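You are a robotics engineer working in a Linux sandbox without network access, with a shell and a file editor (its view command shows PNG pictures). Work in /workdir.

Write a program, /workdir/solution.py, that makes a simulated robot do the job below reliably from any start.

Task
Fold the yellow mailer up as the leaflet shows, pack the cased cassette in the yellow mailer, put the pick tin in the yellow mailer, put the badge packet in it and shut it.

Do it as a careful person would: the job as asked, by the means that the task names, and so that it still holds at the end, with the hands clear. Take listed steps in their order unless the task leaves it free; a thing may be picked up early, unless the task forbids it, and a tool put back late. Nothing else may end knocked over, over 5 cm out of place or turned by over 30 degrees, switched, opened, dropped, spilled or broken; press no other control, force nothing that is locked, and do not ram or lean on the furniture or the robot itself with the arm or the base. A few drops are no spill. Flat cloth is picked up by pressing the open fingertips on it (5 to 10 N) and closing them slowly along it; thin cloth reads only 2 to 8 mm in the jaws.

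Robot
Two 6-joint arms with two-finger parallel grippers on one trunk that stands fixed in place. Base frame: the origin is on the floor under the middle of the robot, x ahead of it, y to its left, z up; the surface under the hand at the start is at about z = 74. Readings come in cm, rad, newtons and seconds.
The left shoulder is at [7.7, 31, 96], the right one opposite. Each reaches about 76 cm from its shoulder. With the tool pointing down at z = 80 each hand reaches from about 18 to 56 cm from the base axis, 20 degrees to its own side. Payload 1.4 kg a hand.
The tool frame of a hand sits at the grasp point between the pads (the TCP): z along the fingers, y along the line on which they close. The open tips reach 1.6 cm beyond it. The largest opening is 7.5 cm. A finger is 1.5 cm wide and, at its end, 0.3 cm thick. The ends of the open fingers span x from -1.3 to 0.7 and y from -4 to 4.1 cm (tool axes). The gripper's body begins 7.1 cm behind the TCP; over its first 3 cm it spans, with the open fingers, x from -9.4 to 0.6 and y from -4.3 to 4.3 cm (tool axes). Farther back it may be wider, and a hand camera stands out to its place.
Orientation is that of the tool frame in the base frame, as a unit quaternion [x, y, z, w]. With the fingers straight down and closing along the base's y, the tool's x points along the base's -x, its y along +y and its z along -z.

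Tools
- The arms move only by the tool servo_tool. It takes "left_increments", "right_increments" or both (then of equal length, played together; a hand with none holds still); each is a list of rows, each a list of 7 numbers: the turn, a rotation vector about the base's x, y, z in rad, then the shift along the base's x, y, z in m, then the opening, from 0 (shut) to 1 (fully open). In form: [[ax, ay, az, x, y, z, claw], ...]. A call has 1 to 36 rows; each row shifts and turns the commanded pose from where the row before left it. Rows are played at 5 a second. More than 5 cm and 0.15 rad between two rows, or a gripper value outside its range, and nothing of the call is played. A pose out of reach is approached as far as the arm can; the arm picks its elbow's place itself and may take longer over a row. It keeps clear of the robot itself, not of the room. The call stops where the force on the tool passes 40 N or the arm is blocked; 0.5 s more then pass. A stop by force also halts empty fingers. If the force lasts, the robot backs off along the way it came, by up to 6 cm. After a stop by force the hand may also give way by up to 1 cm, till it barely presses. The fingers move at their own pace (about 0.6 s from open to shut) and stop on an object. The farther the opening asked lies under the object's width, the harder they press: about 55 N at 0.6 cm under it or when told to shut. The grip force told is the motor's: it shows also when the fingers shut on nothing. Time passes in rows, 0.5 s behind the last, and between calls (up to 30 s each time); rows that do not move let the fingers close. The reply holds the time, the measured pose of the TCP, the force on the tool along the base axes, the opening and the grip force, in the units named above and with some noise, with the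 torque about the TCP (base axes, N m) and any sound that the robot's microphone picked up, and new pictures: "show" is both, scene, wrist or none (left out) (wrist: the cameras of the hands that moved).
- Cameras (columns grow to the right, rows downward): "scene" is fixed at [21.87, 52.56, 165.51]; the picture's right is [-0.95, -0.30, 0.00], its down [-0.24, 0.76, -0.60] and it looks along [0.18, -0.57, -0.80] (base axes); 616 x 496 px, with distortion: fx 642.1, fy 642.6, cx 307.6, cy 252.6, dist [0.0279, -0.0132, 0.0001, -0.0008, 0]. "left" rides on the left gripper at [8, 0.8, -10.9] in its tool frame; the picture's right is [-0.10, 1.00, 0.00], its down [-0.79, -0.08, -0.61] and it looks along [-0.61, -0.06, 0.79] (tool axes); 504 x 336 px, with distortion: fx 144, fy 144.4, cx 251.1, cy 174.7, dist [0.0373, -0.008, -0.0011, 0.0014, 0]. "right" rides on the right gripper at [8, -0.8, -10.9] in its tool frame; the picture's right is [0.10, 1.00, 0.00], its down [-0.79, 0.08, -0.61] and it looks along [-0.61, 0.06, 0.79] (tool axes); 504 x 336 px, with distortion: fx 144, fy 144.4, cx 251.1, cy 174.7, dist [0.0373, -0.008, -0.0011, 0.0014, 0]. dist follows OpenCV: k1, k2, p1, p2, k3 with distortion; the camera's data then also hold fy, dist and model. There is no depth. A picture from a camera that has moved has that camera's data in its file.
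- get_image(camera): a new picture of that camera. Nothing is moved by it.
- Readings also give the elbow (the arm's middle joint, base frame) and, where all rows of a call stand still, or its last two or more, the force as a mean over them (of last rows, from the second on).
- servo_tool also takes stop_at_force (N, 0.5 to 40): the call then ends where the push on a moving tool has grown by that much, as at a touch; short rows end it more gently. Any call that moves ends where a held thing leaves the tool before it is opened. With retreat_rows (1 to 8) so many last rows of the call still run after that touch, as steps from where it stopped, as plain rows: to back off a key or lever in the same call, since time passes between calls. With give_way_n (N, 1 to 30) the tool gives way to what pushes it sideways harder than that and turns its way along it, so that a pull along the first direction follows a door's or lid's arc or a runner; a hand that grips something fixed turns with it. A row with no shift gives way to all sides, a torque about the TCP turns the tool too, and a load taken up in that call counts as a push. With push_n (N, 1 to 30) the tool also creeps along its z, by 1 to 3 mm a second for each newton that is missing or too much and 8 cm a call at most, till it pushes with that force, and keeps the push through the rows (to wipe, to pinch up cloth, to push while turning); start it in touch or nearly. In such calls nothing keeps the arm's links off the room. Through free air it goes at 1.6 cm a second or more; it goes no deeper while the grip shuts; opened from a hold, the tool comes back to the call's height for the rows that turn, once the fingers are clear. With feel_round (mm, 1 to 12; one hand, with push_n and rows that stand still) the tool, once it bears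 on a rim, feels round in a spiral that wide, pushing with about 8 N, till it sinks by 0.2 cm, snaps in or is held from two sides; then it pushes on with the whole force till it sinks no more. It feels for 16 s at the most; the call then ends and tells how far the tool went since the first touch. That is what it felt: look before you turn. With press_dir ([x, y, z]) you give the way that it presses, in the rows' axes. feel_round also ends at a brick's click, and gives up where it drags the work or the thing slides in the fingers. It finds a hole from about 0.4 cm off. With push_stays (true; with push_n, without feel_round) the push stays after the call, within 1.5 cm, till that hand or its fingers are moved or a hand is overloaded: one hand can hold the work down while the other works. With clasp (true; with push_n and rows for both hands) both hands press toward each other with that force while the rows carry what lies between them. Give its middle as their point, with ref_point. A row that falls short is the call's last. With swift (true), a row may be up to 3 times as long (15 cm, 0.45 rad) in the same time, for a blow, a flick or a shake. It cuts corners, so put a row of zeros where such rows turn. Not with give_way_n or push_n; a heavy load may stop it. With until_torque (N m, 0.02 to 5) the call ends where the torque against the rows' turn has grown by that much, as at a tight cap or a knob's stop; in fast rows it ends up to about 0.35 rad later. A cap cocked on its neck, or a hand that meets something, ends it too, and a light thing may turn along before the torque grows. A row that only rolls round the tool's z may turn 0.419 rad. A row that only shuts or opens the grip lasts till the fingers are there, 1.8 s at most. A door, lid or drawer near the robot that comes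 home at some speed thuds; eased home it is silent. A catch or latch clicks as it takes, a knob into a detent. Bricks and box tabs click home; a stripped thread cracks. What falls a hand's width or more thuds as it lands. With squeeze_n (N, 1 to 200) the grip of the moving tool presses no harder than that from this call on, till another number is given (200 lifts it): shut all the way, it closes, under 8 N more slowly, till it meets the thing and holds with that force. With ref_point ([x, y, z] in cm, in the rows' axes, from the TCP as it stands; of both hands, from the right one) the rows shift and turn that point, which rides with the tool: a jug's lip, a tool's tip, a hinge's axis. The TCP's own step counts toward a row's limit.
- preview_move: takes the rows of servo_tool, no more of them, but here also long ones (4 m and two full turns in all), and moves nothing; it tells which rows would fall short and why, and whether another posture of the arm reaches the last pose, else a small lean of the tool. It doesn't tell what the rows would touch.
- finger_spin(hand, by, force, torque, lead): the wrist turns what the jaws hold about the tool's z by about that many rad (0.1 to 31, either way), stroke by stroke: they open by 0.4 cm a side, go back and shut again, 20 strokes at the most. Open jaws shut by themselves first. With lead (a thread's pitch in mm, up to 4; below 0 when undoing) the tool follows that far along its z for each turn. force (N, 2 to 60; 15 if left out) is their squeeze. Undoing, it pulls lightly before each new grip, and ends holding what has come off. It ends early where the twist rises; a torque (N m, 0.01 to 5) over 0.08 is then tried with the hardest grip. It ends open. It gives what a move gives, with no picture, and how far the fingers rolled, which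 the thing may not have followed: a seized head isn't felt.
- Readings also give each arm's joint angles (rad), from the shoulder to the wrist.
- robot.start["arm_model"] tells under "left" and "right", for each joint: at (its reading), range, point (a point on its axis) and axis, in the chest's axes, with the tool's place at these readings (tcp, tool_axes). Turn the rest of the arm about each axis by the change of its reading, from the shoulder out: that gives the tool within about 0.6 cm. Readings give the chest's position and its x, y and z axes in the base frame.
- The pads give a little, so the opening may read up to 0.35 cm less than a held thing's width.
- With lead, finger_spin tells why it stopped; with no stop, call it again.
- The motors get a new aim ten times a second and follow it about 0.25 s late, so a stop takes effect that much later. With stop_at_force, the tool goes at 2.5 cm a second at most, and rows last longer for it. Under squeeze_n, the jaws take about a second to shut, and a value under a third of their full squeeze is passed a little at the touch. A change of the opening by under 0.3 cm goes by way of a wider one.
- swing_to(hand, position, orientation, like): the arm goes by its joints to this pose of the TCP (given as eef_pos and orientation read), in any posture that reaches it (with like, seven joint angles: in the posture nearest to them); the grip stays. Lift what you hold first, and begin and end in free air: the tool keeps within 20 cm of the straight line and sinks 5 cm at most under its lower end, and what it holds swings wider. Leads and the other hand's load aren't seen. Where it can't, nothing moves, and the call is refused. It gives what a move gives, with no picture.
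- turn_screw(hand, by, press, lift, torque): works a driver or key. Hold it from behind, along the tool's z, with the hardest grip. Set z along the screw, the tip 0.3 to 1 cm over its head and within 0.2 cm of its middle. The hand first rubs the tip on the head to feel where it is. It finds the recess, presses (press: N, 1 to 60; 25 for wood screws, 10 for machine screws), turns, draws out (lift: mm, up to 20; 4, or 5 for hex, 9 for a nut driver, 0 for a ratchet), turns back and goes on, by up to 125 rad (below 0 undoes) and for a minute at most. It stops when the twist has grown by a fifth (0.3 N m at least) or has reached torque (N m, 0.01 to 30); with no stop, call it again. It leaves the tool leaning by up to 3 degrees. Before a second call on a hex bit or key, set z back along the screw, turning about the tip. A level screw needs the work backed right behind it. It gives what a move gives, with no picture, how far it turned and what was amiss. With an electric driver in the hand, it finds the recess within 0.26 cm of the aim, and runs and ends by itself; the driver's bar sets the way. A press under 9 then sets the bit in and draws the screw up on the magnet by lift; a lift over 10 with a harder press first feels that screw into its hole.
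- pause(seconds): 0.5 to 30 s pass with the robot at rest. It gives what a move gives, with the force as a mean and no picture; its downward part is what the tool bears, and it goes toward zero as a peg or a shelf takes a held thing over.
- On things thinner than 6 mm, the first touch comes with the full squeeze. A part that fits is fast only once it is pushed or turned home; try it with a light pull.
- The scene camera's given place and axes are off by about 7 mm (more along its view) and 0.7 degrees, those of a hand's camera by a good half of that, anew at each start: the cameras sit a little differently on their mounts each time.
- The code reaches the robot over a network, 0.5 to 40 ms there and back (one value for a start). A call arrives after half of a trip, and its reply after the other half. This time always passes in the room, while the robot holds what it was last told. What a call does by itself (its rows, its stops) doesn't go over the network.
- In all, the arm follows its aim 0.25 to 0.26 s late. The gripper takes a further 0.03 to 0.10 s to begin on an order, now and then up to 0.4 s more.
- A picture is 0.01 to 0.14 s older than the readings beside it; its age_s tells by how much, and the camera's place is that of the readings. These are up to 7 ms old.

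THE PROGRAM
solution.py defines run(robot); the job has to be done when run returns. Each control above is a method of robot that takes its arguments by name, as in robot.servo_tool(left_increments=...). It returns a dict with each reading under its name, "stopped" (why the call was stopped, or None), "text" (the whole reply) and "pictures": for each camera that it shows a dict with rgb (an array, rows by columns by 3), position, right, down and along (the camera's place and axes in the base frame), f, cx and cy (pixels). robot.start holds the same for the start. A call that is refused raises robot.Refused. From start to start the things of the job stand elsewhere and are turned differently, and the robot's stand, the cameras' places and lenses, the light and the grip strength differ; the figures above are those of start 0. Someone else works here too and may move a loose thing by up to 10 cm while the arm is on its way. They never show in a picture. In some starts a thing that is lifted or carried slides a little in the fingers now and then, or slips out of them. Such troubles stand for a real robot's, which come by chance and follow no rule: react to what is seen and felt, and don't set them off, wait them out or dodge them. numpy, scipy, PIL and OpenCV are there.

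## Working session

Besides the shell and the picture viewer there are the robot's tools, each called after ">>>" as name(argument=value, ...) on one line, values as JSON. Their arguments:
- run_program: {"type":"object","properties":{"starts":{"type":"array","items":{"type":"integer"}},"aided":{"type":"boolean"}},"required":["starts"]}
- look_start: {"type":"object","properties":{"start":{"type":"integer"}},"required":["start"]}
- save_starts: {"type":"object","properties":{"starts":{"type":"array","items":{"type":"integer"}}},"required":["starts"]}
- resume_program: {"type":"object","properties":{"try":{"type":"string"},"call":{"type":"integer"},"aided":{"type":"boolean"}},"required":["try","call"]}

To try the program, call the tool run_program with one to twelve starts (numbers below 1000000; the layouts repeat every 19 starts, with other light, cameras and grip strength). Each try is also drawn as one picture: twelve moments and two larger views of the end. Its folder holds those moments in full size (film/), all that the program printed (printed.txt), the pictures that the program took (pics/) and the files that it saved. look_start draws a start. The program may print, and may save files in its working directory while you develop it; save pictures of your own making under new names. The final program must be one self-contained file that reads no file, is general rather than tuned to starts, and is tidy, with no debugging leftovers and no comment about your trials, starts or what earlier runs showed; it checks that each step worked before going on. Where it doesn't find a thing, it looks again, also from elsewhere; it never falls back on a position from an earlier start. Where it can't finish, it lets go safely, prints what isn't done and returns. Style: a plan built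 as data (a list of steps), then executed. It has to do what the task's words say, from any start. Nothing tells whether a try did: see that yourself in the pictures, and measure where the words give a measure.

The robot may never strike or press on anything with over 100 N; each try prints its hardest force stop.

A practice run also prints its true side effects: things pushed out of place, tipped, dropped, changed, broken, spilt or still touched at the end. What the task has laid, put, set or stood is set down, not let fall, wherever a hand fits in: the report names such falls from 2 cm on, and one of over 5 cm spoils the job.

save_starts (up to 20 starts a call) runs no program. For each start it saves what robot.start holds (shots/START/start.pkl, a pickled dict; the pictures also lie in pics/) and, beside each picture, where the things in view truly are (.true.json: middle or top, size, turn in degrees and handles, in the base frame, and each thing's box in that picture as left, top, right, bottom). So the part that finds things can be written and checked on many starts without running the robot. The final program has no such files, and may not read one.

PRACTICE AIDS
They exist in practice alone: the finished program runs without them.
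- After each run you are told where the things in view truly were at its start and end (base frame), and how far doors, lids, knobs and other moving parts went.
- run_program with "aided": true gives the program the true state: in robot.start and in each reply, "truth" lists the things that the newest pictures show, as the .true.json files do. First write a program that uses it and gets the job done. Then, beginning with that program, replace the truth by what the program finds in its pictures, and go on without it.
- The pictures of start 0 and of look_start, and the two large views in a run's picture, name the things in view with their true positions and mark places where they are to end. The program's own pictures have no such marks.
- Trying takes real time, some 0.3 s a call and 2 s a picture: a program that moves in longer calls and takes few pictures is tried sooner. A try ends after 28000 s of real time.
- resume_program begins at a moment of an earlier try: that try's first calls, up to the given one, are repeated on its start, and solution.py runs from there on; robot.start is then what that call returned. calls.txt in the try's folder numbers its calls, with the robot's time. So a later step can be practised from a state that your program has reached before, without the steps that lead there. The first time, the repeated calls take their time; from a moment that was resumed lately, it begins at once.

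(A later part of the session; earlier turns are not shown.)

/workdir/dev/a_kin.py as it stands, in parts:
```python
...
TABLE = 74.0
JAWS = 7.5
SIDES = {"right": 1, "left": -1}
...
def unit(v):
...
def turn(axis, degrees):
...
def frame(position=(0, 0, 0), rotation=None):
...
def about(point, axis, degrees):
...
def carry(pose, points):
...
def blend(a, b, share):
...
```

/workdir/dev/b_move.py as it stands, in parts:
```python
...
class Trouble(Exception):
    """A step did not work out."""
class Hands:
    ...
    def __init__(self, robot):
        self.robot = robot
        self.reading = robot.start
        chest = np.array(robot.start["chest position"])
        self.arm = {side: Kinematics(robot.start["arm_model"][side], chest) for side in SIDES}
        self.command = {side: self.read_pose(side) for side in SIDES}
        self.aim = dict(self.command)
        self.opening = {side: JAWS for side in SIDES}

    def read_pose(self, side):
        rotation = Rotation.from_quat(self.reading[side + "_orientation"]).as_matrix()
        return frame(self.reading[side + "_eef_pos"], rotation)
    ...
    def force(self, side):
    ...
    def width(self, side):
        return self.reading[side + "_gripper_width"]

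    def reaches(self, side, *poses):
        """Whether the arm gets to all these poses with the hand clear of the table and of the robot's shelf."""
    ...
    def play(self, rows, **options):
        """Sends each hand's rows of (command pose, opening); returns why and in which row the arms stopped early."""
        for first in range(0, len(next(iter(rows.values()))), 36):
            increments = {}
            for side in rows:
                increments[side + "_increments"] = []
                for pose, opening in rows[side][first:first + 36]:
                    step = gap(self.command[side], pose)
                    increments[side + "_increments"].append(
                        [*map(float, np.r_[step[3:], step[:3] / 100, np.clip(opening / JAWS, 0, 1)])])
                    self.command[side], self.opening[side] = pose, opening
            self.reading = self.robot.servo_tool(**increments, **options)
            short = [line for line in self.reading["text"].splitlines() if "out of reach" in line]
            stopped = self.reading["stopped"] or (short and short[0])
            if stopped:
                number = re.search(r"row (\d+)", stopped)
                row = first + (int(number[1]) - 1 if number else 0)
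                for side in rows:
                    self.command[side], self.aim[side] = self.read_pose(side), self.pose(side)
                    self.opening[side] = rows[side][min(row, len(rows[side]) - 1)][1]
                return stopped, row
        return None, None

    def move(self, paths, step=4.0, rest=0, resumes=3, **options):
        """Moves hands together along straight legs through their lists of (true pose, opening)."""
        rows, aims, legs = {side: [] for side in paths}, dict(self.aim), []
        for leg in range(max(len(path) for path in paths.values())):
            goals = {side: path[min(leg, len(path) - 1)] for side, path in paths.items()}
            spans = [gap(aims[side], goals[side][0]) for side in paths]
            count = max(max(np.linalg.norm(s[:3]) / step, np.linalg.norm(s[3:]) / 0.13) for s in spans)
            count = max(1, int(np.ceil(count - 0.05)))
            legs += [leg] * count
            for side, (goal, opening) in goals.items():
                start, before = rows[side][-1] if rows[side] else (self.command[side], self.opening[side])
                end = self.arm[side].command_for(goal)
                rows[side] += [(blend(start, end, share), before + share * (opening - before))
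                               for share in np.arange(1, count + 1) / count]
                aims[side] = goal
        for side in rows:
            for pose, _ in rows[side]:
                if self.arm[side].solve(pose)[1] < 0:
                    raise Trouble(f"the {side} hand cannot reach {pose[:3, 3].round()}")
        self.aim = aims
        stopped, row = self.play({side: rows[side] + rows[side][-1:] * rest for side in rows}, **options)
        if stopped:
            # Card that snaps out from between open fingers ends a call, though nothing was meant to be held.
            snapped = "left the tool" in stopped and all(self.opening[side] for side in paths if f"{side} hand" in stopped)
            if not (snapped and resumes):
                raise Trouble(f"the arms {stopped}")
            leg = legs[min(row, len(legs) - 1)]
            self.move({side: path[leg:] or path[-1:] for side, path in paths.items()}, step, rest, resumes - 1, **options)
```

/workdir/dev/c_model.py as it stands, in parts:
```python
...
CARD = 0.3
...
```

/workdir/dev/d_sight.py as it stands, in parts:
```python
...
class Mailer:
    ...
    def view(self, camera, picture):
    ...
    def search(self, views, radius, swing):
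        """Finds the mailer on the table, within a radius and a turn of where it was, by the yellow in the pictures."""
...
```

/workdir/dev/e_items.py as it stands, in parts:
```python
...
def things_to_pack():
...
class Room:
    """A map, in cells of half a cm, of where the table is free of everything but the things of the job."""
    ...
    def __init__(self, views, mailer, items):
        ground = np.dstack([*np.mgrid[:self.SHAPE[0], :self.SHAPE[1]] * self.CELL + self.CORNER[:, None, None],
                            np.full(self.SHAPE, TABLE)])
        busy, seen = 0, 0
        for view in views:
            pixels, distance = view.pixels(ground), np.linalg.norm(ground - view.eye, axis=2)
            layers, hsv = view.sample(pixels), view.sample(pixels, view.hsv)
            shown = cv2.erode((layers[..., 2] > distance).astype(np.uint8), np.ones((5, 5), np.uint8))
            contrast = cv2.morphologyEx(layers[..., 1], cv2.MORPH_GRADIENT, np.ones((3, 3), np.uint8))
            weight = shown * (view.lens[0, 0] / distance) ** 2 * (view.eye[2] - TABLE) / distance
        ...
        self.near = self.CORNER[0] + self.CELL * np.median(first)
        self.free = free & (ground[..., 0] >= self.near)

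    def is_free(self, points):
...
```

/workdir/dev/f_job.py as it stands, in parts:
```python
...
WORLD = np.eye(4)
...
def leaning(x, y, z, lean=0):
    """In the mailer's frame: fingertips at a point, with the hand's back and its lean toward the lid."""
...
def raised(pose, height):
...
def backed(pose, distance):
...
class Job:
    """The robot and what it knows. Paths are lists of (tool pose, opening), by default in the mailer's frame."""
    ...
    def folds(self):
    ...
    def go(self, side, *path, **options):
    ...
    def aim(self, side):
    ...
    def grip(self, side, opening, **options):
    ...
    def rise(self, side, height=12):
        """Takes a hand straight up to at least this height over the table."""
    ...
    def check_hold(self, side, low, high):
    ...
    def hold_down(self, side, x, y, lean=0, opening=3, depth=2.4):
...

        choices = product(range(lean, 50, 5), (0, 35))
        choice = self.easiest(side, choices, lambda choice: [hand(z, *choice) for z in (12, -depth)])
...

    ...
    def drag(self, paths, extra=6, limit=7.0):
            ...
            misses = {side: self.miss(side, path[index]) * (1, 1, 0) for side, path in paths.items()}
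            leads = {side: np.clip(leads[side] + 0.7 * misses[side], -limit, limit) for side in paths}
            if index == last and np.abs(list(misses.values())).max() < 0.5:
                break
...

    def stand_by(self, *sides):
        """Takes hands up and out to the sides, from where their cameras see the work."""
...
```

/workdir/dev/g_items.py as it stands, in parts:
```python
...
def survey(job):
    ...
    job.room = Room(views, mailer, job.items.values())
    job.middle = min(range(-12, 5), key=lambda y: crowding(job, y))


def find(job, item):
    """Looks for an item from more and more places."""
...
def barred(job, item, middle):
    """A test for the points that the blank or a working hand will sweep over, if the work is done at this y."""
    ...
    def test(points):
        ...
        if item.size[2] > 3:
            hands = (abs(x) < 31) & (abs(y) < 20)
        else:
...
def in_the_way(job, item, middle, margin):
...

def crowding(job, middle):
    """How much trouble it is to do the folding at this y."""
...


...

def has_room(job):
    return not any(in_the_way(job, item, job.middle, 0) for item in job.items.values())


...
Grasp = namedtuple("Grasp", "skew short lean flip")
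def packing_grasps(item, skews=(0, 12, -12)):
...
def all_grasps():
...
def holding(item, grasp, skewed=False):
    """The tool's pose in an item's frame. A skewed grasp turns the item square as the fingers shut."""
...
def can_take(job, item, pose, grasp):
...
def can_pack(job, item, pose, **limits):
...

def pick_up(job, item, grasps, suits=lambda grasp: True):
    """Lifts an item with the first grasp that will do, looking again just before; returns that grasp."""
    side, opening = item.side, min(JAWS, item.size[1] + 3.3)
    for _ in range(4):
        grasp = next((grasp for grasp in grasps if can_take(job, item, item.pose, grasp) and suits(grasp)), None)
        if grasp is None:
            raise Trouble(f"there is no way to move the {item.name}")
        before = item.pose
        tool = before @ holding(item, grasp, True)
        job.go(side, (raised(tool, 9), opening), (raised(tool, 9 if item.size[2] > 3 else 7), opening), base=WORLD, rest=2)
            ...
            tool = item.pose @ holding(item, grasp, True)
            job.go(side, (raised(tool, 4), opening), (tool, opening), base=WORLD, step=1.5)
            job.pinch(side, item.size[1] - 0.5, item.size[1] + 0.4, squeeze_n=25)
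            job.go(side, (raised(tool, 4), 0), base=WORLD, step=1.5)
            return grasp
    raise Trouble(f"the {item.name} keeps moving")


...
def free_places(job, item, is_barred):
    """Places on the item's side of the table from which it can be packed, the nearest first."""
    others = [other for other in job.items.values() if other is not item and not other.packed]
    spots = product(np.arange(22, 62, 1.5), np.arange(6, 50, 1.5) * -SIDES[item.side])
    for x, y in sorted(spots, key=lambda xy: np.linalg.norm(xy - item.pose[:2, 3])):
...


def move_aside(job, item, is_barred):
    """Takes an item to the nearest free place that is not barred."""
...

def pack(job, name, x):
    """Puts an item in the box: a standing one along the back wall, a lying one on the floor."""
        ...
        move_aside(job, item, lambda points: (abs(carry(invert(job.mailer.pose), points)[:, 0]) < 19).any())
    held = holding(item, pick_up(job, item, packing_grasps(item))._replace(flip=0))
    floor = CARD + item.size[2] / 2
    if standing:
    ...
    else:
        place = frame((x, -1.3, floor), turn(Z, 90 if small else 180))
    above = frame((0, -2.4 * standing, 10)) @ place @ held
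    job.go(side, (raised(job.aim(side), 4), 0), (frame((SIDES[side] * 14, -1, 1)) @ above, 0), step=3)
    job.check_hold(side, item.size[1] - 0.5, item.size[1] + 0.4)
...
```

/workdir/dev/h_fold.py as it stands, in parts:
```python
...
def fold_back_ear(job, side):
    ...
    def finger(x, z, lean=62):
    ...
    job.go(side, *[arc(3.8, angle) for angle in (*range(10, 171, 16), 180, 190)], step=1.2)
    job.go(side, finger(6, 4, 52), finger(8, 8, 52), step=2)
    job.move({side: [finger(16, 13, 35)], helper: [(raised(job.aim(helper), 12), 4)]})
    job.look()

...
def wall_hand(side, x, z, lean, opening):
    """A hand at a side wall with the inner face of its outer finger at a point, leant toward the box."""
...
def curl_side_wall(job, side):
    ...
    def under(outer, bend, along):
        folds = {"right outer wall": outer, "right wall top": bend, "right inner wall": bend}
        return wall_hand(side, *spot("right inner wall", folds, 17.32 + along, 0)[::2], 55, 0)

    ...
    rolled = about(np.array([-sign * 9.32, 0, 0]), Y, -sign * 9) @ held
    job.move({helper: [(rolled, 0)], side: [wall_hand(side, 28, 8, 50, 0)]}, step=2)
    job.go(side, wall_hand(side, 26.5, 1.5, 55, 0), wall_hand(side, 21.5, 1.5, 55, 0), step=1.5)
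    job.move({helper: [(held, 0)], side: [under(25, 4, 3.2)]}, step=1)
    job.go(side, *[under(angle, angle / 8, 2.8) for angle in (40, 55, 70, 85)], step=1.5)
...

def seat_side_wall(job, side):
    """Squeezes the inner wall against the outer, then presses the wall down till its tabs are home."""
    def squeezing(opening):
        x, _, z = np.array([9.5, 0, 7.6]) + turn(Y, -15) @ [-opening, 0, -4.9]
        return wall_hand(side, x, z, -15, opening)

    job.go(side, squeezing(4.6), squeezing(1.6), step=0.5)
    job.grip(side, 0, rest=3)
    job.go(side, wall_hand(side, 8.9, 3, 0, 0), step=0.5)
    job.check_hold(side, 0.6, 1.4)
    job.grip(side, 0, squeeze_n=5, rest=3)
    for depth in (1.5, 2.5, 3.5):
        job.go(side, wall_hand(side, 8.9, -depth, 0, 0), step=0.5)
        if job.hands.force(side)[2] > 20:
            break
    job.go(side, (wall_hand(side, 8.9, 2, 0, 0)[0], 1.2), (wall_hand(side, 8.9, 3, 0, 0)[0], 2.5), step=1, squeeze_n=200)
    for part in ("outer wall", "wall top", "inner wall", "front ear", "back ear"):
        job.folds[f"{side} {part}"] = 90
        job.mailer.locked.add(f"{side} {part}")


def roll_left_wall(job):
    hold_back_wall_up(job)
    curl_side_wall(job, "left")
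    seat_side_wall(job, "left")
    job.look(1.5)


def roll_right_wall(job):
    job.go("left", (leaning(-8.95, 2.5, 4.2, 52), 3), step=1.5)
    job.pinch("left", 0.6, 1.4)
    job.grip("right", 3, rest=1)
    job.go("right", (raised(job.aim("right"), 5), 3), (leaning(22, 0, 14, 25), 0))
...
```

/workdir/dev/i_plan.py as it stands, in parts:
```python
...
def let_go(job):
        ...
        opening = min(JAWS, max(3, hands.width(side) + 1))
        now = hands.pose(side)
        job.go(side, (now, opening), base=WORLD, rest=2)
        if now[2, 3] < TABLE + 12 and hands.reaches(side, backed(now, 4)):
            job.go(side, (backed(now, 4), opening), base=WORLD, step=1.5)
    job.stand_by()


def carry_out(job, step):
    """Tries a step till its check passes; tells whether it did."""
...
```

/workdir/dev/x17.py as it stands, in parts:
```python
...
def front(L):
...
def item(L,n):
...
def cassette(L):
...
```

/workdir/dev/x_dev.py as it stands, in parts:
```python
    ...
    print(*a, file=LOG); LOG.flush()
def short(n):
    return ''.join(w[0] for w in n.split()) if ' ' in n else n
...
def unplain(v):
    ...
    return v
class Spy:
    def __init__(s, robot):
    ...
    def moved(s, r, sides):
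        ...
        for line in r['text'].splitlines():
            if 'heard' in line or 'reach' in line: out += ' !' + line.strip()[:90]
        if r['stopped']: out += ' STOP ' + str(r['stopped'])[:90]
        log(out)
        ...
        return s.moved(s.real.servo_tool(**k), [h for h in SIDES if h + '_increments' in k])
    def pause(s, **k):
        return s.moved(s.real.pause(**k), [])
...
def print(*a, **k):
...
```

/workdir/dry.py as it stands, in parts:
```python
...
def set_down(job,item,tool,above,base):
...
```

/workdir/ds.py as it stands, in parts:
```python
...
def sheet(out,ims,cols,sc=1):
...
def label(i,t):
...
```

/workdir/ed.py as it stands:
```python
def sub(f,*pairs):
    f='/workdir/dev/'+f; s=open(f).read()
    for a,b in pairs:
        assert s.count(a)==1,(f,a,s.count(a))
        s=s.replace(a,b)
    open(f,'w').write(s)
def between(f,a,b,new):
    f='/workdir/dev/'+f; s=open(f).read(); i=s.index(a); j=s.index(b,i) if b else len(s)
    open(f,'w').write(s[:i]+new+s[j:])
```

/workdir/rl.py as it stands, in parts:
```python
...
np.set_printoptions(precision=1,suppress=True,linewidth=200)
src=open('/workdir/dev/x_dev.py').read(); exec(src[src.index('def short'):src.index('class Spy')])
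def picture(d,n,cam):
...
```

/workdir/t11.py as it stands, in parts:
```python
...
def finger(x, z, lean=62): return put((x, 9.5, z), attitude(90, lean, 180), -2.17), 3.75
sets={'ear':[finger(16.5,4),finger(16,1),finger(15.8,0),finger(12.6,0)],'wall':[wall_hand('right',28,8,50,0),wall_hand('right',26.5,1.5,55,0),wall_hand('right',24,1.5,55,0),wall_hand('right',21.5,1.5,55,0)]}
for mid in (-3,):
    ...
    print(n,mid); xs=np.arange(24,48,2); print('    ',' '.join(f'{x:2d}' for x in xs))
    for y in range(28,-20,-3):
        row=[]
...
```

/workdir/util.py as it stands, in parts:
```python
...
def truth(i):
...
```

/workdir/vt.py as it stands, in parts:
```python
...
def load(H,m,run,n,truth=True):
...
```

```bash
cd /workdir && python3 - <<'E'
from ed import *
sub('b_move.py',
("""        self.opening = {side: JAWS for side in SIDES}

""","""        self.opening = {side: JAWS for side in SIDES}
        self.clicks = 0

"""),
("""            short = [line for line in self.reading["text"].splitlines() if "out of reach" in line]
            stopped = self.reading["stopped"] or (short and short[0])
            if stopped:
                number = re.search(r"row (\\d+)", stopped)
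                row = first + (int(number[1]) - 1 if number else 0)
                for side in rows:
                    self.command[side], self.aim[side] = self.read_pose(side), self.pose(side)
                    self.opening[side] = rows[side][min(row, len(rows[side]) - 1)][1]
                return stopped, row
        return None, None
""","""            lines, stopped = self.reading["text"].splitlines(), self.reading["stopped"]
            self.clicks += sum(line.count("click") for line in lines if "heard" in line)
            if stopped:
                number = re.search(r"row (\\d+)", stopped)
                row = first + (int(number[1]) - 1 if number else 0)
                self.command = {side: self.read_pose(side) for side in SIDES}
                self.opening.update({side: path[min(row, len(path) - 1)][1] for side, path in rows.items()})
                return stopped, row
            short = [side for side in rows if any(f"{side} hand out of reach" in line for line in lines)]
            if short:
                self.command.update({side: self.read_pose(side) for side in short})
                return f"fell short with the {' and '.join(short)} hand", first
        return None, None

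    def reset(self, side):
        \"\"\"In free air: makes the robot's commanded pose the one noted here, which a stop may have parted.\"\"\"
        pose = self.command[side]
        self.reading = self.robot.swing_to(hand=side, position=pose[:3, 3].tolist(),
                                           orientation=Rotation.from_matrix(pose[:3, :3]).as_quat().tolist(),
                                           like=list(self.reading[side + "_joint angles"]))
"""),
("""            self.move({side: path[leg:] or path[-1:] for side, path in paths.items()}, step, rest, resumes - 1, **options)
""","""            left = {side: paths.get(side, [])[leg:] or [(aims[side], self.opening[side])] for side in SIDES}
            self.aim = {side: self.pose(side) for side in SIDES}
            self.move(left, step, rest, resumes - 1, **options)
"""))
sub('i_plan.py',
("""            job.go(side, (backed(now, 4), opening), base=WORLD, step=1.5)
    job.stand_by()
""","""            job.go(side, (backed(now, 4), opening), base=WORLD, step=1.5)
    job.stand_by()
    for side in SIDES:
        hands.reset(side)
"""),
("""        now = hands.pose(side)
""","""        now = hands.aim[side] = hands.pose(side)
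"""))
sub('f_job.py',
("""            leads = {side: np.clip(leads[side] + 0.7 * misses[side], -limit, limit) for side in paths}
""","""            for side, path in paths.items():
                lead = np.clip(leads[side] + 0.7 * misses[side], -limit, limit)
                ahead = raised(path[min(index + 1, last)], 1)
                leads[side] = next((lead * share for share in (1, 0.75, 0.5) if self.reaches(side, frame(lead * share) @ ahead)), 0 * lead)
"""))
sub('h_fold.py',
("helper: [(raised(job.aim(helper), 12), 4)]})","helper: [(frame((-sign * 8, -3, 15)) @ job.aim(helper), 4)]})"),
("""    job.go(side, finger(6, 4, 52), finger(8, 8, 52), step=2)
""","""    job.go(side, finger(6, 4, 52), finger(8, 8, 52), step=2)
    job.rise(helper, 6)
"""),
("frame((-sign * 8, -3, 15))","frame((-sign * 10, -4, 7))"),
("""    job.move({helper: [(rolled, 0)], side: [wall_hand(side, 28, 8, 50, 0)]}, step=2)
    job.go(side, wall_hand(side, 26.5, 1.5, 55, 0), wall_hand(side, 21.5, 1.5, 55, 0), step=1.5)
""","""    job.move({helper: [(rolled, 0)], side: [wall_hand(side, 26.5, 9, 25, 0)]}, step=2)
    job.go(side, wall_hand(side, 26, 1.3, 32, 0), wall_hand(side, 24, 1.2, 40, 0), wall_hand(side, 21.8, 1.4, 46, 0), step=1.5)
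"""),
("17.32 + along, 0)[::2], 55, 0)","17.32 + along, 0)[::2], min(55, 38 + outer / 2.5), 0)"))
between('h_fold.py','def seat_side_wall','def roll_left_wall','''def seat_side_wall(job, side):
    """Squeezes the inner wall against the outer, then presses the wall down with the palm till its tabs click home."""
    def squeezing(opening):
        x, _, z = np.array([9.5, 0, 7.6]) + turn(Y, -15) @ [-opening, 0, -4.9]
        return wall_hand(side, x, z, -15, opening)

    def astride(z, opening, back=0.0):
        return leaning(SIDES[side] * 8.9, 0.5 - back, z, 33), opening

    clicks = job.hands.clicks
    job.go(side, squeezing(4.6), squeezing(1.6), step=0.5)
    for slack in (1.0, 0.85, 1.15):
        job.grip(side, 0, rest=3)
        job.go(side, astride(3, 0), step=0.5)
        job.check_hold(side, 0.6, 1.4)
        job.grip(side, slack, rest=3)
        for depth in np.arange(1, 6.1, 0.7):
            job.go(side, astride(-depth, slack, depth / 4), step=0.5)
            if job.hands.force(side)[2] > 25:
                break
        job.go(side, astride(2.5, slack), step=1)
        if job.hands.clicks > clicks:
            break
    else:
        raise Trouble(f"the tabs of the {side} wall do not click home")
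    job.go(side, astride(3, 2.5), step=1)
    for part in ("outer wall", "wall top", "inner wall", "front ear", "back ear"):
        job.folds[f"{side} {part}"] = 90
        job.mailer.locked.add(f"{side} {part}")


''')
sub('g_items.py',
("hands = (abs(x) < 31) & (abs(y) < 20)","hands = (abs(x) < 35.5) & (abs(y - 6) < 23)"),
("np.arange(6, 50, 1.5)","np.arange(6, 54, 1.5)"),
("""            job.go(side, (raised(tool, 4), opening), (tool, opening), base=WORLD, step=1.5)
""","""            way = sidle_up(item, tool) if opening - item.size[1] < 1.5 else [raised(tool, 4), tool]
            job.go(side, *[(pose, opening) for pose in way], base=WORLD, step=1.5 if len(way) < 3 else 0.8)
            tool = way[-1]
"""),
("""def pick_up(job""","""def sidle_up(item, tool):
    \"\"\"A way round an item that barely fits the jaws: one finger comes down beside it and pushes, the other follows.\"\"\"
    def tipped(angle, push):
        aside = JAWS / 2 - item.size[1] / 2 + push
        return about(carry(tool, (0, JAWS / 2 - aside, 1.6)), along, angle) @ tool @ frame((0, -aside, 0))

    along = unit(np.cross(tool[:3, 1], Z)) * -1
    return [raised(tipped(17, -1.4), 3), tipped(17, -1.4), tipped(17, 0.8), tipped(0, 1.3)]


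def pick_up(job"""),
("""        place = frame((x, -1.3, floor), turn(Z, 90 if small else 180))
""","""        below = sum(other.size[2] for other in job.items.values() if other.packed and other.size[2] < 3 < other.size[0] - 5)
        place = frame((x, -1.1, floor + below), turn(Z, 90 if small else 180))
"""))
s=open('dev/x_dev.py').read()
s=s.replace("    def pause(s, **k):","    def swing_to(s, **k):\n        return s.moved(s.real.swing_to(**k), [k['hand']])\n    def pause(s, **k):")
s=s.replace("""w{r[h+'_gripper_width']:.2f}\"""","""w{r[h+'_gripper_width']:.2f}" + (f" g{r[h+'_grasp_force']:.0f}" if r[h+'_gripper_width']>0.5 and r[h+'_grasp_force']>1 else '')""")
s=s.replace("str(r['stopped'])[:90]","str(r['stopped'])[:66]").replace("line.strip()[:90]","line.strip().replace('approached as far as the arm can: ','')[:90]")
open('dev/x_dev.py','w').write(s)
E
cat > t12.py <<'E'
import sys,pickle,glob
for f in sorted(glob.glob('/workdir/dev/[a-i]_*.py')): exec(open(f).read())
np.set_printoptions(precision=2,suppress=True,linewidth=200)
it=things_to_pack()[0]; it.size=np.array(it.sizes[1]); it.pose=frame((0,0,0.85))
for g in (Grasp(0,0,0,0),Grasp(0,0,20,180)):
  tool=it.pose@holding(it,g,True)
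  for p in sidle_up(it,tool): print(carry(p,[(0,3.75,1.6),(0,-3.75,1.6)]).ravel())
E
python3 t12.py; sed -n 1,60p dry.py
```

```text
[ 0.05  4.85  3.3   0.05 -2.32  5.49]
[ 0.05  4.85  0.3   0.05 -2.32  2.49]
[ 0.05  2.65  0.3   0.05 -4.52  2.49]
[ 0.05  2.15  0.3   0.05 -5.35  0.3 ]
[-0.05 -4.85  3.54 -0.05  2.32  5.73]
[-0.05 -4.85  0.54 -0.05  2.32  2.73]
[-0.05 -2.65  0.54 -0.05  4.52  2.73]
[-0.05 -2.15  0.54 -0.05  5.35  0.54]
# dry run of the plan against a robot that just follows its commands
import pickle,sys,glob
for f in sorted(glob.glob('/workdir/dev/[a-i]_*.py')): exec(open(f).read())
from util import truth
np.set_printoptions(precision=1,suppress=True,linewidth=200)
class Robot:
    class Refused(Exception): pass
    def __init__(s,i):
        s.start=pickle.load(open(f'/workdir/shots/{i}/start.pkl','rb')); s.tr=truth(i); s.rows=0
        s.T={h:frame(s.start[h+'_eef_pos'],Rotation.from_quat(s.start[h+'_orientation']).as_matrix()) for h in SIDES}; s.w={h:7.5 for h in SIDES}; s.notes={}
    def reply(s):
        r={'stopped':None,'text':''}
        for h,T in s.T.items():
            r[h+'_eef_pos']=T[:3,3]; r[h+'_orientation']=Rotation.from_matrix(T[:3,:3]).as_quat(); r[h+'_force']=[0,0,25]; r[h+'_gripper_width']=s.w[h]
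        return r
    def note(s,k,v):
        k=(s.step,k); s.notes[k]=min(v,s.notes.get(k,v))
    def servo_tool(s,**k):
        for n in range(max(len(k.get(h+'_increments',[])) for h in SIDES)):
            s.rows+=1
            for h in SIDES:
                if h+'_increments' not in k: continue
                row=k[h+'_increments'][n]; assert np.linalg.norm(row[:3])<0.15 and np.linalg.norm(row[3:6])<0.05,row
                T=s.T[h].copy(); T[:3,:3]=spin(row[:3])@T[:3,:3]; T[:3,3]+=100*np.array(row[3:6]); s.T[h]=T; s.w[h]=row[6]*7.5
                q=carry(T,Hands.CORNERS); d=np.maximum(q[:,0]-16,np.maximum(q[:,2]-86.3,abs(q[:,1])-42)).min()
                if d<0.7: s.note('plate '+h[0],d)
                if q[:,2].min()<74.5: s.note('table '+h[0],q[:,2].min()-74)
                room=s.H.arm[h].solve(T)[1]
                if room<0.04: s.note('room '+h[0],room*100)
            a,b=(carry(s.T[h],BODY[:,:3]) for h in SIDES); d=(np.linalg.norm(a[:,None]-b,axis=2)-BODY[:,3:]-BODY[:,3]).min()
            if d<1: s.note('hands',d)
        return s.reply()
    def pause(s,**k): return s.reply()
BODY=beads(((-4.4,0,-11,3.2),(-4.4,0,-24,4.0)),((0,0,-11,0.8),(8,0,-11,1.6)),*[((x,-3,-8.5,1.7),(x,3,-8.5,1.7)) for x in(-0.8,-4.4,-8)])
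def survey_(job):
    r=job.robot; tr=r.tr; m=job.mailer; V=[m.view(c,p) for c,p in r.start['pictures'].items()]
    t=tr['yellow mailer']; m.pose=frame([*t['centre'][:2],TABLE],turn(Z,t['yaw']))
    for n,it in job.items.items(): it.pose=frame(tr[n]['centre'],turn(Z,tr[n]['yaw']))
    V=[m.view(c,p) for c,p in r.start['pictures'].items()]; job.room=Room(V,m,job.items.values()); job.views=lambda *a:V
    job.middle=min(range(-12, 5), key=lambda y: crowding(job, y)); job.stand_by()
def look(job,doubt=1):
    for k,v in job.unsure.items():
        if v==(0,60): job.folds[k]+=10
    job.unsure={}
Job.look=look; Job.check_hold=lambda *a:0; Item.search=lambda *a:1; Item.fit=lambda s,v,p,f:(1,p); Item.shows=lambda *a:1; find=lambda *a:0
import traceback
old=set_down
def set_down(job,item,tool,above,base):
    if base is not None: job.robot.log+=f' [{item.name.split()[1]} {job.hands.aim[item.side][:2,3].round()}->{tool[:2,3].round()} lean {np.degrees(np.arccos(-tool[2,2])):.0f}]'
    old(job,item,tool,above,base)
for i in map(int,sys.argv[1:]) if sys.argv[1:] else range(19):
    r=Robot(i); job=Job(r); r.H=job.hands; r.log=''
    for n,st in enumerate(PLAN):
        r.step=n
        if n==3: job.mailer.pose=frame([*np.random.uniform(-2,2,2),0])@flat_place(job,job.middle)@frame(rotation=turn(Z,np.random.uniform(-6,6)))
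        try: (survey_ if n==0 else st.act)(job,*st.arguments)
        except Trouble as e:
            r.log+=f' FAIL {n} {e} {[(a.name,a.lineno) for a in traceback.extract_tb(e.__traceback__)[1:3]]}'; break
    print(i,'y',job.middle,'x',job.room and job.room.near,r.rows,r.log,' '.join(f'{k[0]}:{k[1]} {v:.1f}' for k,v in r.notes.items()))
```

```bash
cd /workdir && python3 - <<'E'
from ed import *
sub('g_items.py',
("""        below = sum(other.size[2] for other in job.items.values() if other.packed and other.size[2] < 3 < other.size[0] - 5)
""","""        cassette = job.items["cased cassette"]
        below = cassette.size[2] * (cassette.packed and cassette.size[2] < 3)
"""),
("along = unit(np.cross(tool[:3, 1], Z)) * -1","along = unit(np.cross(Z, tool[:3, 1]))"))
s=open('dry.py').read()
s=s.replace("r={'stopped':None,'text':''}","r={'stopped':None,'text':'heard: click'}").replace("[0,0,25]","[0,0,27]")
open('dry.py','w').write(s)
E
(python3 dry.py 0 1 2 3 4 5 6 7 8 9 > o1.txt & python3 dry.py 10 11 12 13 14 15 16 17 18 > o2.txt; wait); cat o1.txt o2.txt | sed 's/\. / /g; s/\.\]/]/g; s/  */ /g' | cut -c1-330
```

```text
0 y -3 x 19.5 1575 [packet [56 25]->[58 27] lean 15] [tin [65 20]->[26 28] lean 40] 18:room r 1.9
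1 y 4 x 31.5 5 FAIL 1 there is no way to move the cased cassette [('make_room', 71), ('move_aside', 213)] 
2 y -2 x 29.0 83 [tin [47 21]->[58 23] lean 0] FAIL 1 there is no way to move the badge packet [('make_room', 71), ('move_aside', 213)] 
3 y -3 x 17.5 1581 [packet [37 21]->[52 22] lean 0] [tin [40 9]->[53 14] lean 0] 18:room r 1.8
4 y 1 x 18.0 316 [packet [28 20]->[51 24] lean 0] [tin [49 8]->[58 29] lean 15] FAIL 5 the work is out of the left hand's reach [('crease_back_wall', 100), ('hold_flap', 48)] 
5 y -3 x 21.0 1564 [tin [32 27]->[30 32] lean 0] [packet [51 20]->[56 32] lean 0] 18:room r 1.9
6 y -8 x 17.5 6 FAIL 1 there is no way to move the cased cassette [('make_room', 71), ('move_aside', 213)] 
7 y -3 x 25.5 1562 [tin [45 19]->[36 24] lean 0] [packet [34 5]->[58 18] lean 0] 1:room l 0.2 18:room r 1.8
8 y -3 x 31.0 1481 [cassette [ 57 -31]->[ 57 -36] lean 30] 18:room r 1.9
9 y -3 x 25.5 1507 [packet [42 17]->[33 22] lean 0] [tin [51 10]->[59 10] lean 30] 18:room r 1.8
10 y -3 x 17.0 1487 [cassette [ 44 -30]->[ 46 -42] lean 0] 18:room r 1.9
11 y -3 x 21.5 1577 [tin [42 25]->[30 33] lean 0] [packet [33 21]->[56 33] lean 0] 18:room r 1.7
12 y -1 x 21.0 9 FAIL 1 there is no way to move the cased cassette [('make_room', 71), ('move_aside', 213)] 
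13 y -3 x 18.0 1557 [packet [22 34]->[24 32] lean 20] [tin [50 20]->[55 22] lean 0] 18:room r 1.8
14 y -2 x 29.5 71 [packet [51 26]->[58 26] lean 15] FAIL 1 there is no way to move the pick tin [('make_room', 71), ('move_aside', 213)] 
15 y -3 x 20.0 1547 [packet [39 22]->[54 22] lean 0] [tin [56 13]->[60 26] lean 30] 18:room r 1.8
16 y -10 x 31.0 52 [tin [47 17]->[39 21] lean 0] FAIL 1 there is no way to move the badge packet [('make_room', 71), ('move_aside', 213)] 
17 y -3 x 18.5 1558 [packet [33 25]->[24 28] lean 0] [tin [21 13]->[55 19] lean 20] 18:room r 1.9
18 y -3 x 16.0 1536 [tin [38 18]->[25 26] lean 0] [packet [51 8]->[56 15] lean 15] 18:room r 1.7
```

```bash
cd /workdir && cat > t13.py <<'E'
import sys,pickle,glob
for f in sorted(glob.glob('/workdir/dev/[a-i]_*.py')): exec(open(f).read())
from ds import sheet,label
src=open('/workdir/dev/x_dev.py').read(); exec(src[src.index('def short'):src.index('class Spy')])
ims=[]
for d in sys.argv[1:]:
    st=unplain(pickle.load(open(glob.glob(f'runs/{d}/states.pkl')[0],'rb'))[1])
    free=np.unpackbits(np.frombuffer(st['room']['free'],np.uint8)).reshape(Room.SHAPE)>0
    im=cv2.resize(np.dstack([free*200]*3).astype(np.uint8)[::-1,::-1],None,fx=1.7,fy=1.7,interpolation=0)
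    px=lambda x,y:(int((60-y)*3.4),int((90-x)*3.4))
    for y in range(-60,61,10): cv2.line(im,px(10,y),px(90,y),(90,90,200) if y else (255,0,0),1)
    for x in range(10,91,10): cv2.line(im,px(x,-60),px(x,60),(90,90,200),1)
    for n,it in st['items'].items():
        c=carry(it['pose'],[(a*it['size'][0]/2,b*it['size'][1]/2,0) for a,b in((1,1),(1,-1),(-1,-1),(-1,1))]); cv2.fillPoly(im,[np.array([px(*p[:2]) for p in c])],(0,160,0))
    ims.append(label(im,d))
sheet('v.png',ims,3)
E
python3 t13.py 070_start19 070_start20 070_start21 070_start24 067_start16 067_start8 067_start3 068_start22 068_start27
```

```text
(no output)
```

View /workdir/v.png

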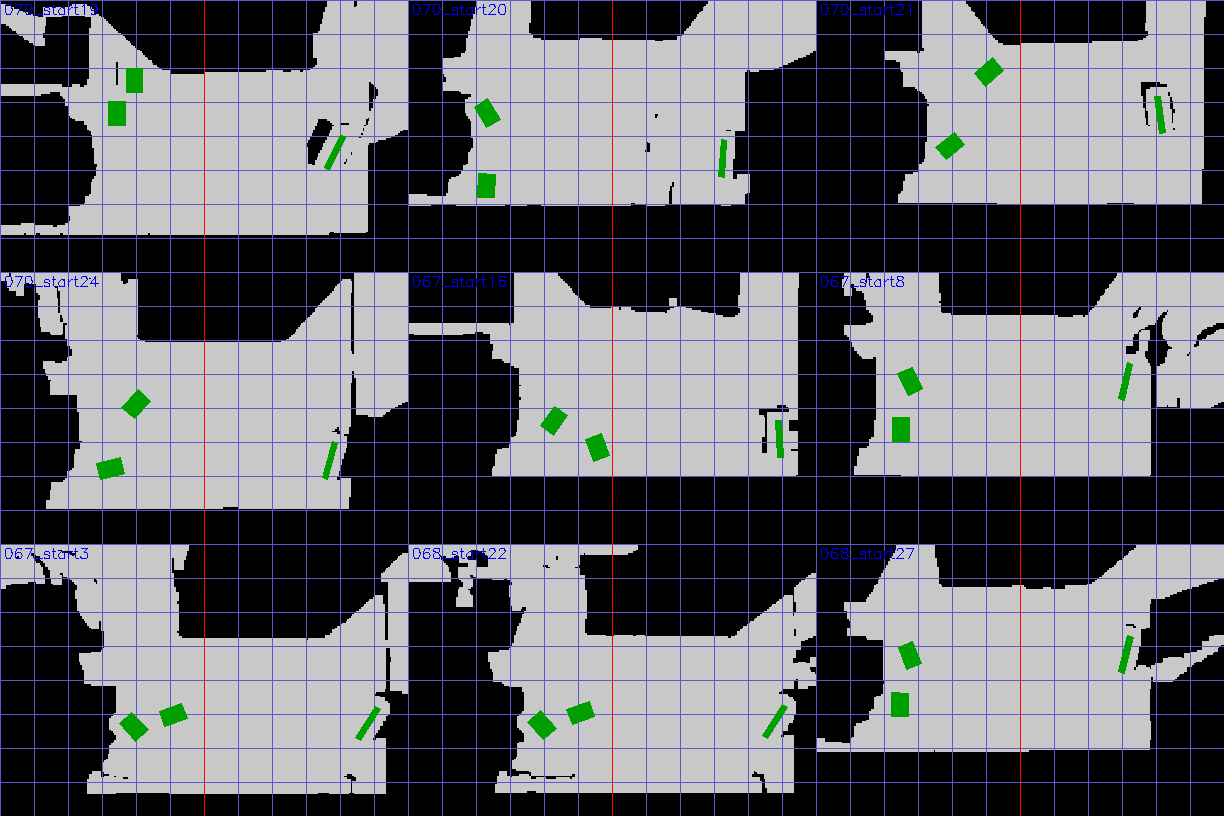

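```bash
cd /workdir && python3 - <<'E'
from ed import *
sub('e_items.py',
("""        self.free = free & (ground[..., 0] >= self.near)
""","""        front = free[int(np.median(first)) + 2:][:40]
        right = self.CORNER[1] + self.CELL * np.median(front.argmax(1))
        self.free = free & (ground[..., 0] >= self.near) & (ground[..., 1] >= right)
"""))
sub('f_job.py',
("choices = product(range(lean, 50, 5), (0, 35))","choices = product([*range(lean, 50, 5), *range(lean - 5, -1, -5)], (0, 35))"))
sub('g_items.py',
("""    job.middle = min(range(-12, 5), key=lambda y: crowding(job, y))
""","""    job.middle = best_middle(job)
"""))
between('g_items.py','def crowding','def has_room','''def to_be_moved(job, middle, margin):
    items = [item for item in job.items.values() if in_the_way(job, item, middle, margin) or not can_pack(job, item, item.pose)]
    return sorted(items, key=lambda item: -abs(item.pose[1, 3] - middle))


def best_middle(job):
    """The y for the folding that needs few things moved, with a place for each of them."""
    def trouble(middle):
        return 25 * len(to_be_moved(job, middle, 1)) + abs(middle - job.mailer.pose[1, 3]) + abs(middle + 4) / 2

    def homeless(middle):
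        poses, count = {item: item.pose for item in job.items.values()}, 0
        for item in to_be_moved(job, middle, 0.5):
            places = Places(job, item, barred(job, item, middle))
            place = next(filter(places.exists, map(places.reached_with, usable_grasps(job, item, all_grasps()))), None)
            count += place is None
            item.pose = item.pose if place is None else place
        for item, pose in poses.items():
            item.pose = pose
        return count

    counts = {}
    for middle in sorted(range(-12, 5), key=trouble):
        counts[middle] = homeless(middle)
        if not counts[middle]:
            break
    return min(counts, key=counts.get)


def make_room(job):
    for item in to_be_moved(job, job.middle, 0.5):
        move_aside(job, item, barred(job, item, job.middle))


''')
sub('g_items.py',
("""            places = Places(job, item, barred(job, item, middle))
            place = next(filter(places.exists, map(places.reached_with, usable_grasps(job, item, all_grasps()))), None)
            count += place is None
            item.pose = item.pose if place is None else place
""","""            way = way_aside(job, item, barred(job, item, middle))
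            count += way is None
            item.pose = way[1] if way else item.pose
"""),
("""def pick_up(job, item, grasps, suits=lambda grasp: True):
    \"\"\"Lifts an item with the first grasp that will do, looking again just before; returns that grasp.\"\"\"
""","""def pick_up(job, item, plan):
    \"\"\"Lifts an item, looking again just before. The plan gives a grasp and a place for it, which are returned.\"\"\"
"""),
("""        grasp = next((grasp for grasp in grasps if can_take(job, item, item.pose, grasp) and suits(grasp)), None)
        if grasp is None:
            raise Trouble(f"there is no way to move the {item.name}")
        before = item.pose
""","""        way = plan()
        if way is None:
            raise Trouble(f"there is no way to move the {item.name}")
        before, grasp = item.pose, way[0]
"""),
("""            return grasp
    raise""","""            return way
    raise"""))
between('g_items.py','def move_aside','def pack(','''def way_aside(job, item, is_barred):
    """A grasp, and a free place not barred to which it can take the item; None if there is none."""
    places = list(islice(free_places(job, item, is_barred), 100))
    for grasp in all_grasps():
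        if places and can_take(job, item, item.pose, grasp):
            start = raised(item.pose @ holding(item, grasp, True), 4)
            for place in places:
                tool = place @ holding(item, grasp)
                if job.hands.reaches(item.side, tool, *[blend(start, raised(tool, 4), share) for share in (1, 0.75, 0.5, 0.25)]):
                    return grasp, place
    return None


def move_aside(job, item, is_barred):
    grasp, item.pose = pick_up(job, item, lambda: way_aside(job, item, is_barred))
    tool = item.pose @ holding(item, grasp)
    set_down(job, item, tool, raised(tool, 4), WORLD)
    job.stand_by(item.side)
    find(job, item)


''')
sub('g_items.py',
("""    held = holding(item, pick_up(job, item, packing_grasps(item))._replace(flip=0))
    floor = CARD""","""    floor = CARD"""),
("""    above = frame((0, -2.4 * standing, 10)) @ place @ held
""","""    ways = ((grasp, place) for grasp in cycle_none)
    grasp, _ = pick_up(job, item, lambda: next(
        ((grasp, place) for grasp in packing_grasps(item) if can_take(job, item, item.pose, grasp)), None))
    held = holding(item, grasp._replace(flip=0))
    above = frame((0, -2.4 * standing, 10)) @ place @ held
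"""),
("""    ways = ((grasp, place) for grasp in cycle_none)
""",""))
s=open('dry.py').read()
s=s.replace("job.middle=min(range(-12, 5), key=lambda y: crowding(job, y));","t0=time.time(); job.middle=best_middle(job); r.log+=f'{time.time()-t0:.0f}s';").replace("import pickle,","import time,pickle,")
open('dry.py','w').write(s)
s=open('t11.py').read()
s=s.replace("[wall_hand('right',28,8,50,0),wall_hand('right',26.5,1.5,55,0),wall_hand('right',24,1.5,55,0),wall_hand('right',21.5,1.5,55,0)]","[wall_hand('right',*a,0) for a in [(26.5,9,25),(26,1.3,32),(24,1.2,40),(21.8,1.4,46),(20.5,3,47),(19.4,4.8,48)]]").replace("sets={'ear':[finger(16.5,4),finger(16,1),finger(15.8,0),finger(12.6,0)],","sets={").replace("range(28,-20,-3)","range(7,-20,-3)")
open('t11.py','w').write(s)
E
python3 t11.py; (python3 dry.py 0 1 2 3 4 5 6 7 8 9 > o1.txt & python3 dry.py 10 11 12 13 14 15 16 17 18 > o2.txt; wait); cat o1.txt o2.txt | sed 's/\. / /g; s/\.\]/]/g; s/  */ /g; s/18:room r 1..//' | cut -c1-330
```

```text
wall -3
     24 26 28 30 32 34 36 38 40 42 44 46
   7  .  .  .  .  .  .  .  .  .  .  .  .
   4  . 10  8  6  7  6  7  .  .  .  .  .
   1  1  1  2  4  5  6  7  .  .  .  .  .
  -2  2  2  3  3  4  5  7  .  .  .  .  .
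  -5 10  8  6  4  4  5 10 12  .  .  .  .
  -8  . 10  7  7  9  . 12  .  .  .  .  .
 -11  7  5  4  5  .  .  .  .  .  .  .  .
 -14  7  5  4  5  6  .  .  .  .  .  .  .
 -17  .  .  .  .  .  .  .  .  .  .  .  .
10 y 0 x 17.0 6 60s FAIL 1 there is no way to move the cased cassette [('make_room', 92), ('move_aside', 236)] Traceback (most recent call last):
  File "/workdir/dry.py", line 56, in <module>
    try: (survey_ if n==0 else st.act)(job,*st.arguments)
         ~~~~~~~~~~~~~~~~~~~~~~~~~~~~~^^^^^^^^^^^^^^^^^^^
  File "<string>", line 92, in make_room
  File "<string>", line 237, in move_aside
  File "<string>", line 146, in holding
AttributeError: 'numpy.ndarray' object has no attribute 'lean'. Did you mean: 'mean'?
Traceback (most recent call last):
  File "/workdir/dry.py", line 56, in <module>
    try: (survey_ if n==0 else st.act)(job,*st.arguments)
         ~~~~~~~~~~~~~~~~~~~~~~~~~~~~~^^^^^^^^^^^^^^^^^^^
  File "<string>", line 92, in make_room
  File "<string>", line 237, in move_aside
  File "<string>", line 146, in holding
AttributeError: 'numpy.ndarray' object has no attribute 'lean'. Did you mean: 'mean'?
```

```bash
cd /workdir && python3 - <<'E'
from ed import *
sub('g_items.py',
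("""            way = sidle_up(item, tool) if opening - item.size[1] < 1.5 else [raised(tool, 4), tool]
            job.go(side, *[(pose, opening) for pose in way], base=WORLD, step=1.5 if len(way) < 3 else 0.8)
            tool = way[-1]
""","""            tight = opening - item.size[1] < 1.5
            poses = sidle_up(item, tool) if tight else [raised(tool, 4), tool]
            job.go(side, *[(pose, opening) for pose in poses], base=WORLD, step=0.8 if tight else 1.5)
"""),
("job.go(side, (raised(tool, 4), 0), base=WORLD, step=1.5)","job.go(side, (raised(poses[-1], 4), 0), base=WORLD, step=1.5)"))
E
cat > t14.py <<'E'
import sys,pickle,glob
for f in sorted(glob.glob('/workdir/dev/[a-i]_*.py')): exec(open(f).read())
from ds import sheet,label
from util import truth
ims=[]
for i in range(19):
    class R: start=pickle.load(open(f'/workdir/shots/{i}/start.pkl','rb'))
    tr=truth(i); job=Job(R); m=job.mailer
    t=tr['yellow mailer']; m.pose=frame([*t['centre'][:2],TABLE],turn(Z,t['yaw']))
    for n,it in job.items.items(): it.pose=frame(tr[n]['centre'],turn(Z,tr[n]['yaw']))
    V=[m.view(c,p) for c,p in R.start['pictures'].items()]; room=Room(V,m,job.items.values())
    k=2.0
    im=cv2.resize(np.dstack([room.free*200]*3).astype(np.uint8)[::-1,::-1],None,fx=k/2,fy=k/2,interpolation=0)
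    px=lambda x,y:(int((60-y)*k),int((90-x)*k))
    for y in range(-60,61,10): cv2.line(im,px(10,y),px(90,y),(90,90,200) if y else (255,0,0),1)
    for n,it in job.items.items():
        c=carry(it.pose,[(a*it.size[0]/2,b*it.size[1]/2,0) for a,b in((1,1),(1,-1),(-1,-1),(-1,1))]); cv2.fillPoly(im,[np.array([px(*p[:2]) for p in c])],(0,160,0))
    ims.append(label(im,str(i))); print(i,room.near,-60+room.free.any(0).argmax()/2,tr['cased cassette']['centre'][:2],tr['cased cassette']['yaw'],end=' | ')
sheet('v.png',ims,5)
E
python3 t14.py
```

```text
0 19.5 -47.5 [44.9, -38.7] -26.0 | 1 31.5 -44.5 [43.9, -31.1] 5.0 | 2 29.0 -52.5 [56.4, -41.2] 9.0 | 3 17.5 -55.0 [37.2, -47.9] -34.0 | 4 18.0 -49.5 [52.4, -37.8] 16.0 | 5 21.0 -43.5 [34.6, -37.5] -16.0 | 6 17.5 -42.5 [50.3, -36.3] -44.0 | 7 25.5 -53.5 [45.0, -46.0] -12.0 | 8 31.0 -38.5 [58.2, -30.9] -14.0 | 9 25.5 -50.5 [36.0, -46.9] 4.0 | 10 17.0 -34.5 [43.7, -29.6] -3.0 | 11 21.5 -43.5 [48.9, -35.2] -15.0 | 12 21.0 -38.5 [41.4, -32.4] -41.0 | 13 18.0 -41.0 [47.6, -38.7] -3.0 | 14 29.5 -48.5 [47.1, -42.4] -21.0 | 15 20.0 -42.0 [51.3, -36.2] 2.0 | 16 31.0 -51.5 [41.1, -48.4] 2.0 | 17 18.5 -44.0 [32.8, -40.0] 11.0 | 18 16.0 -55.0 [50.4, -41.9] -1.0 | 
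```

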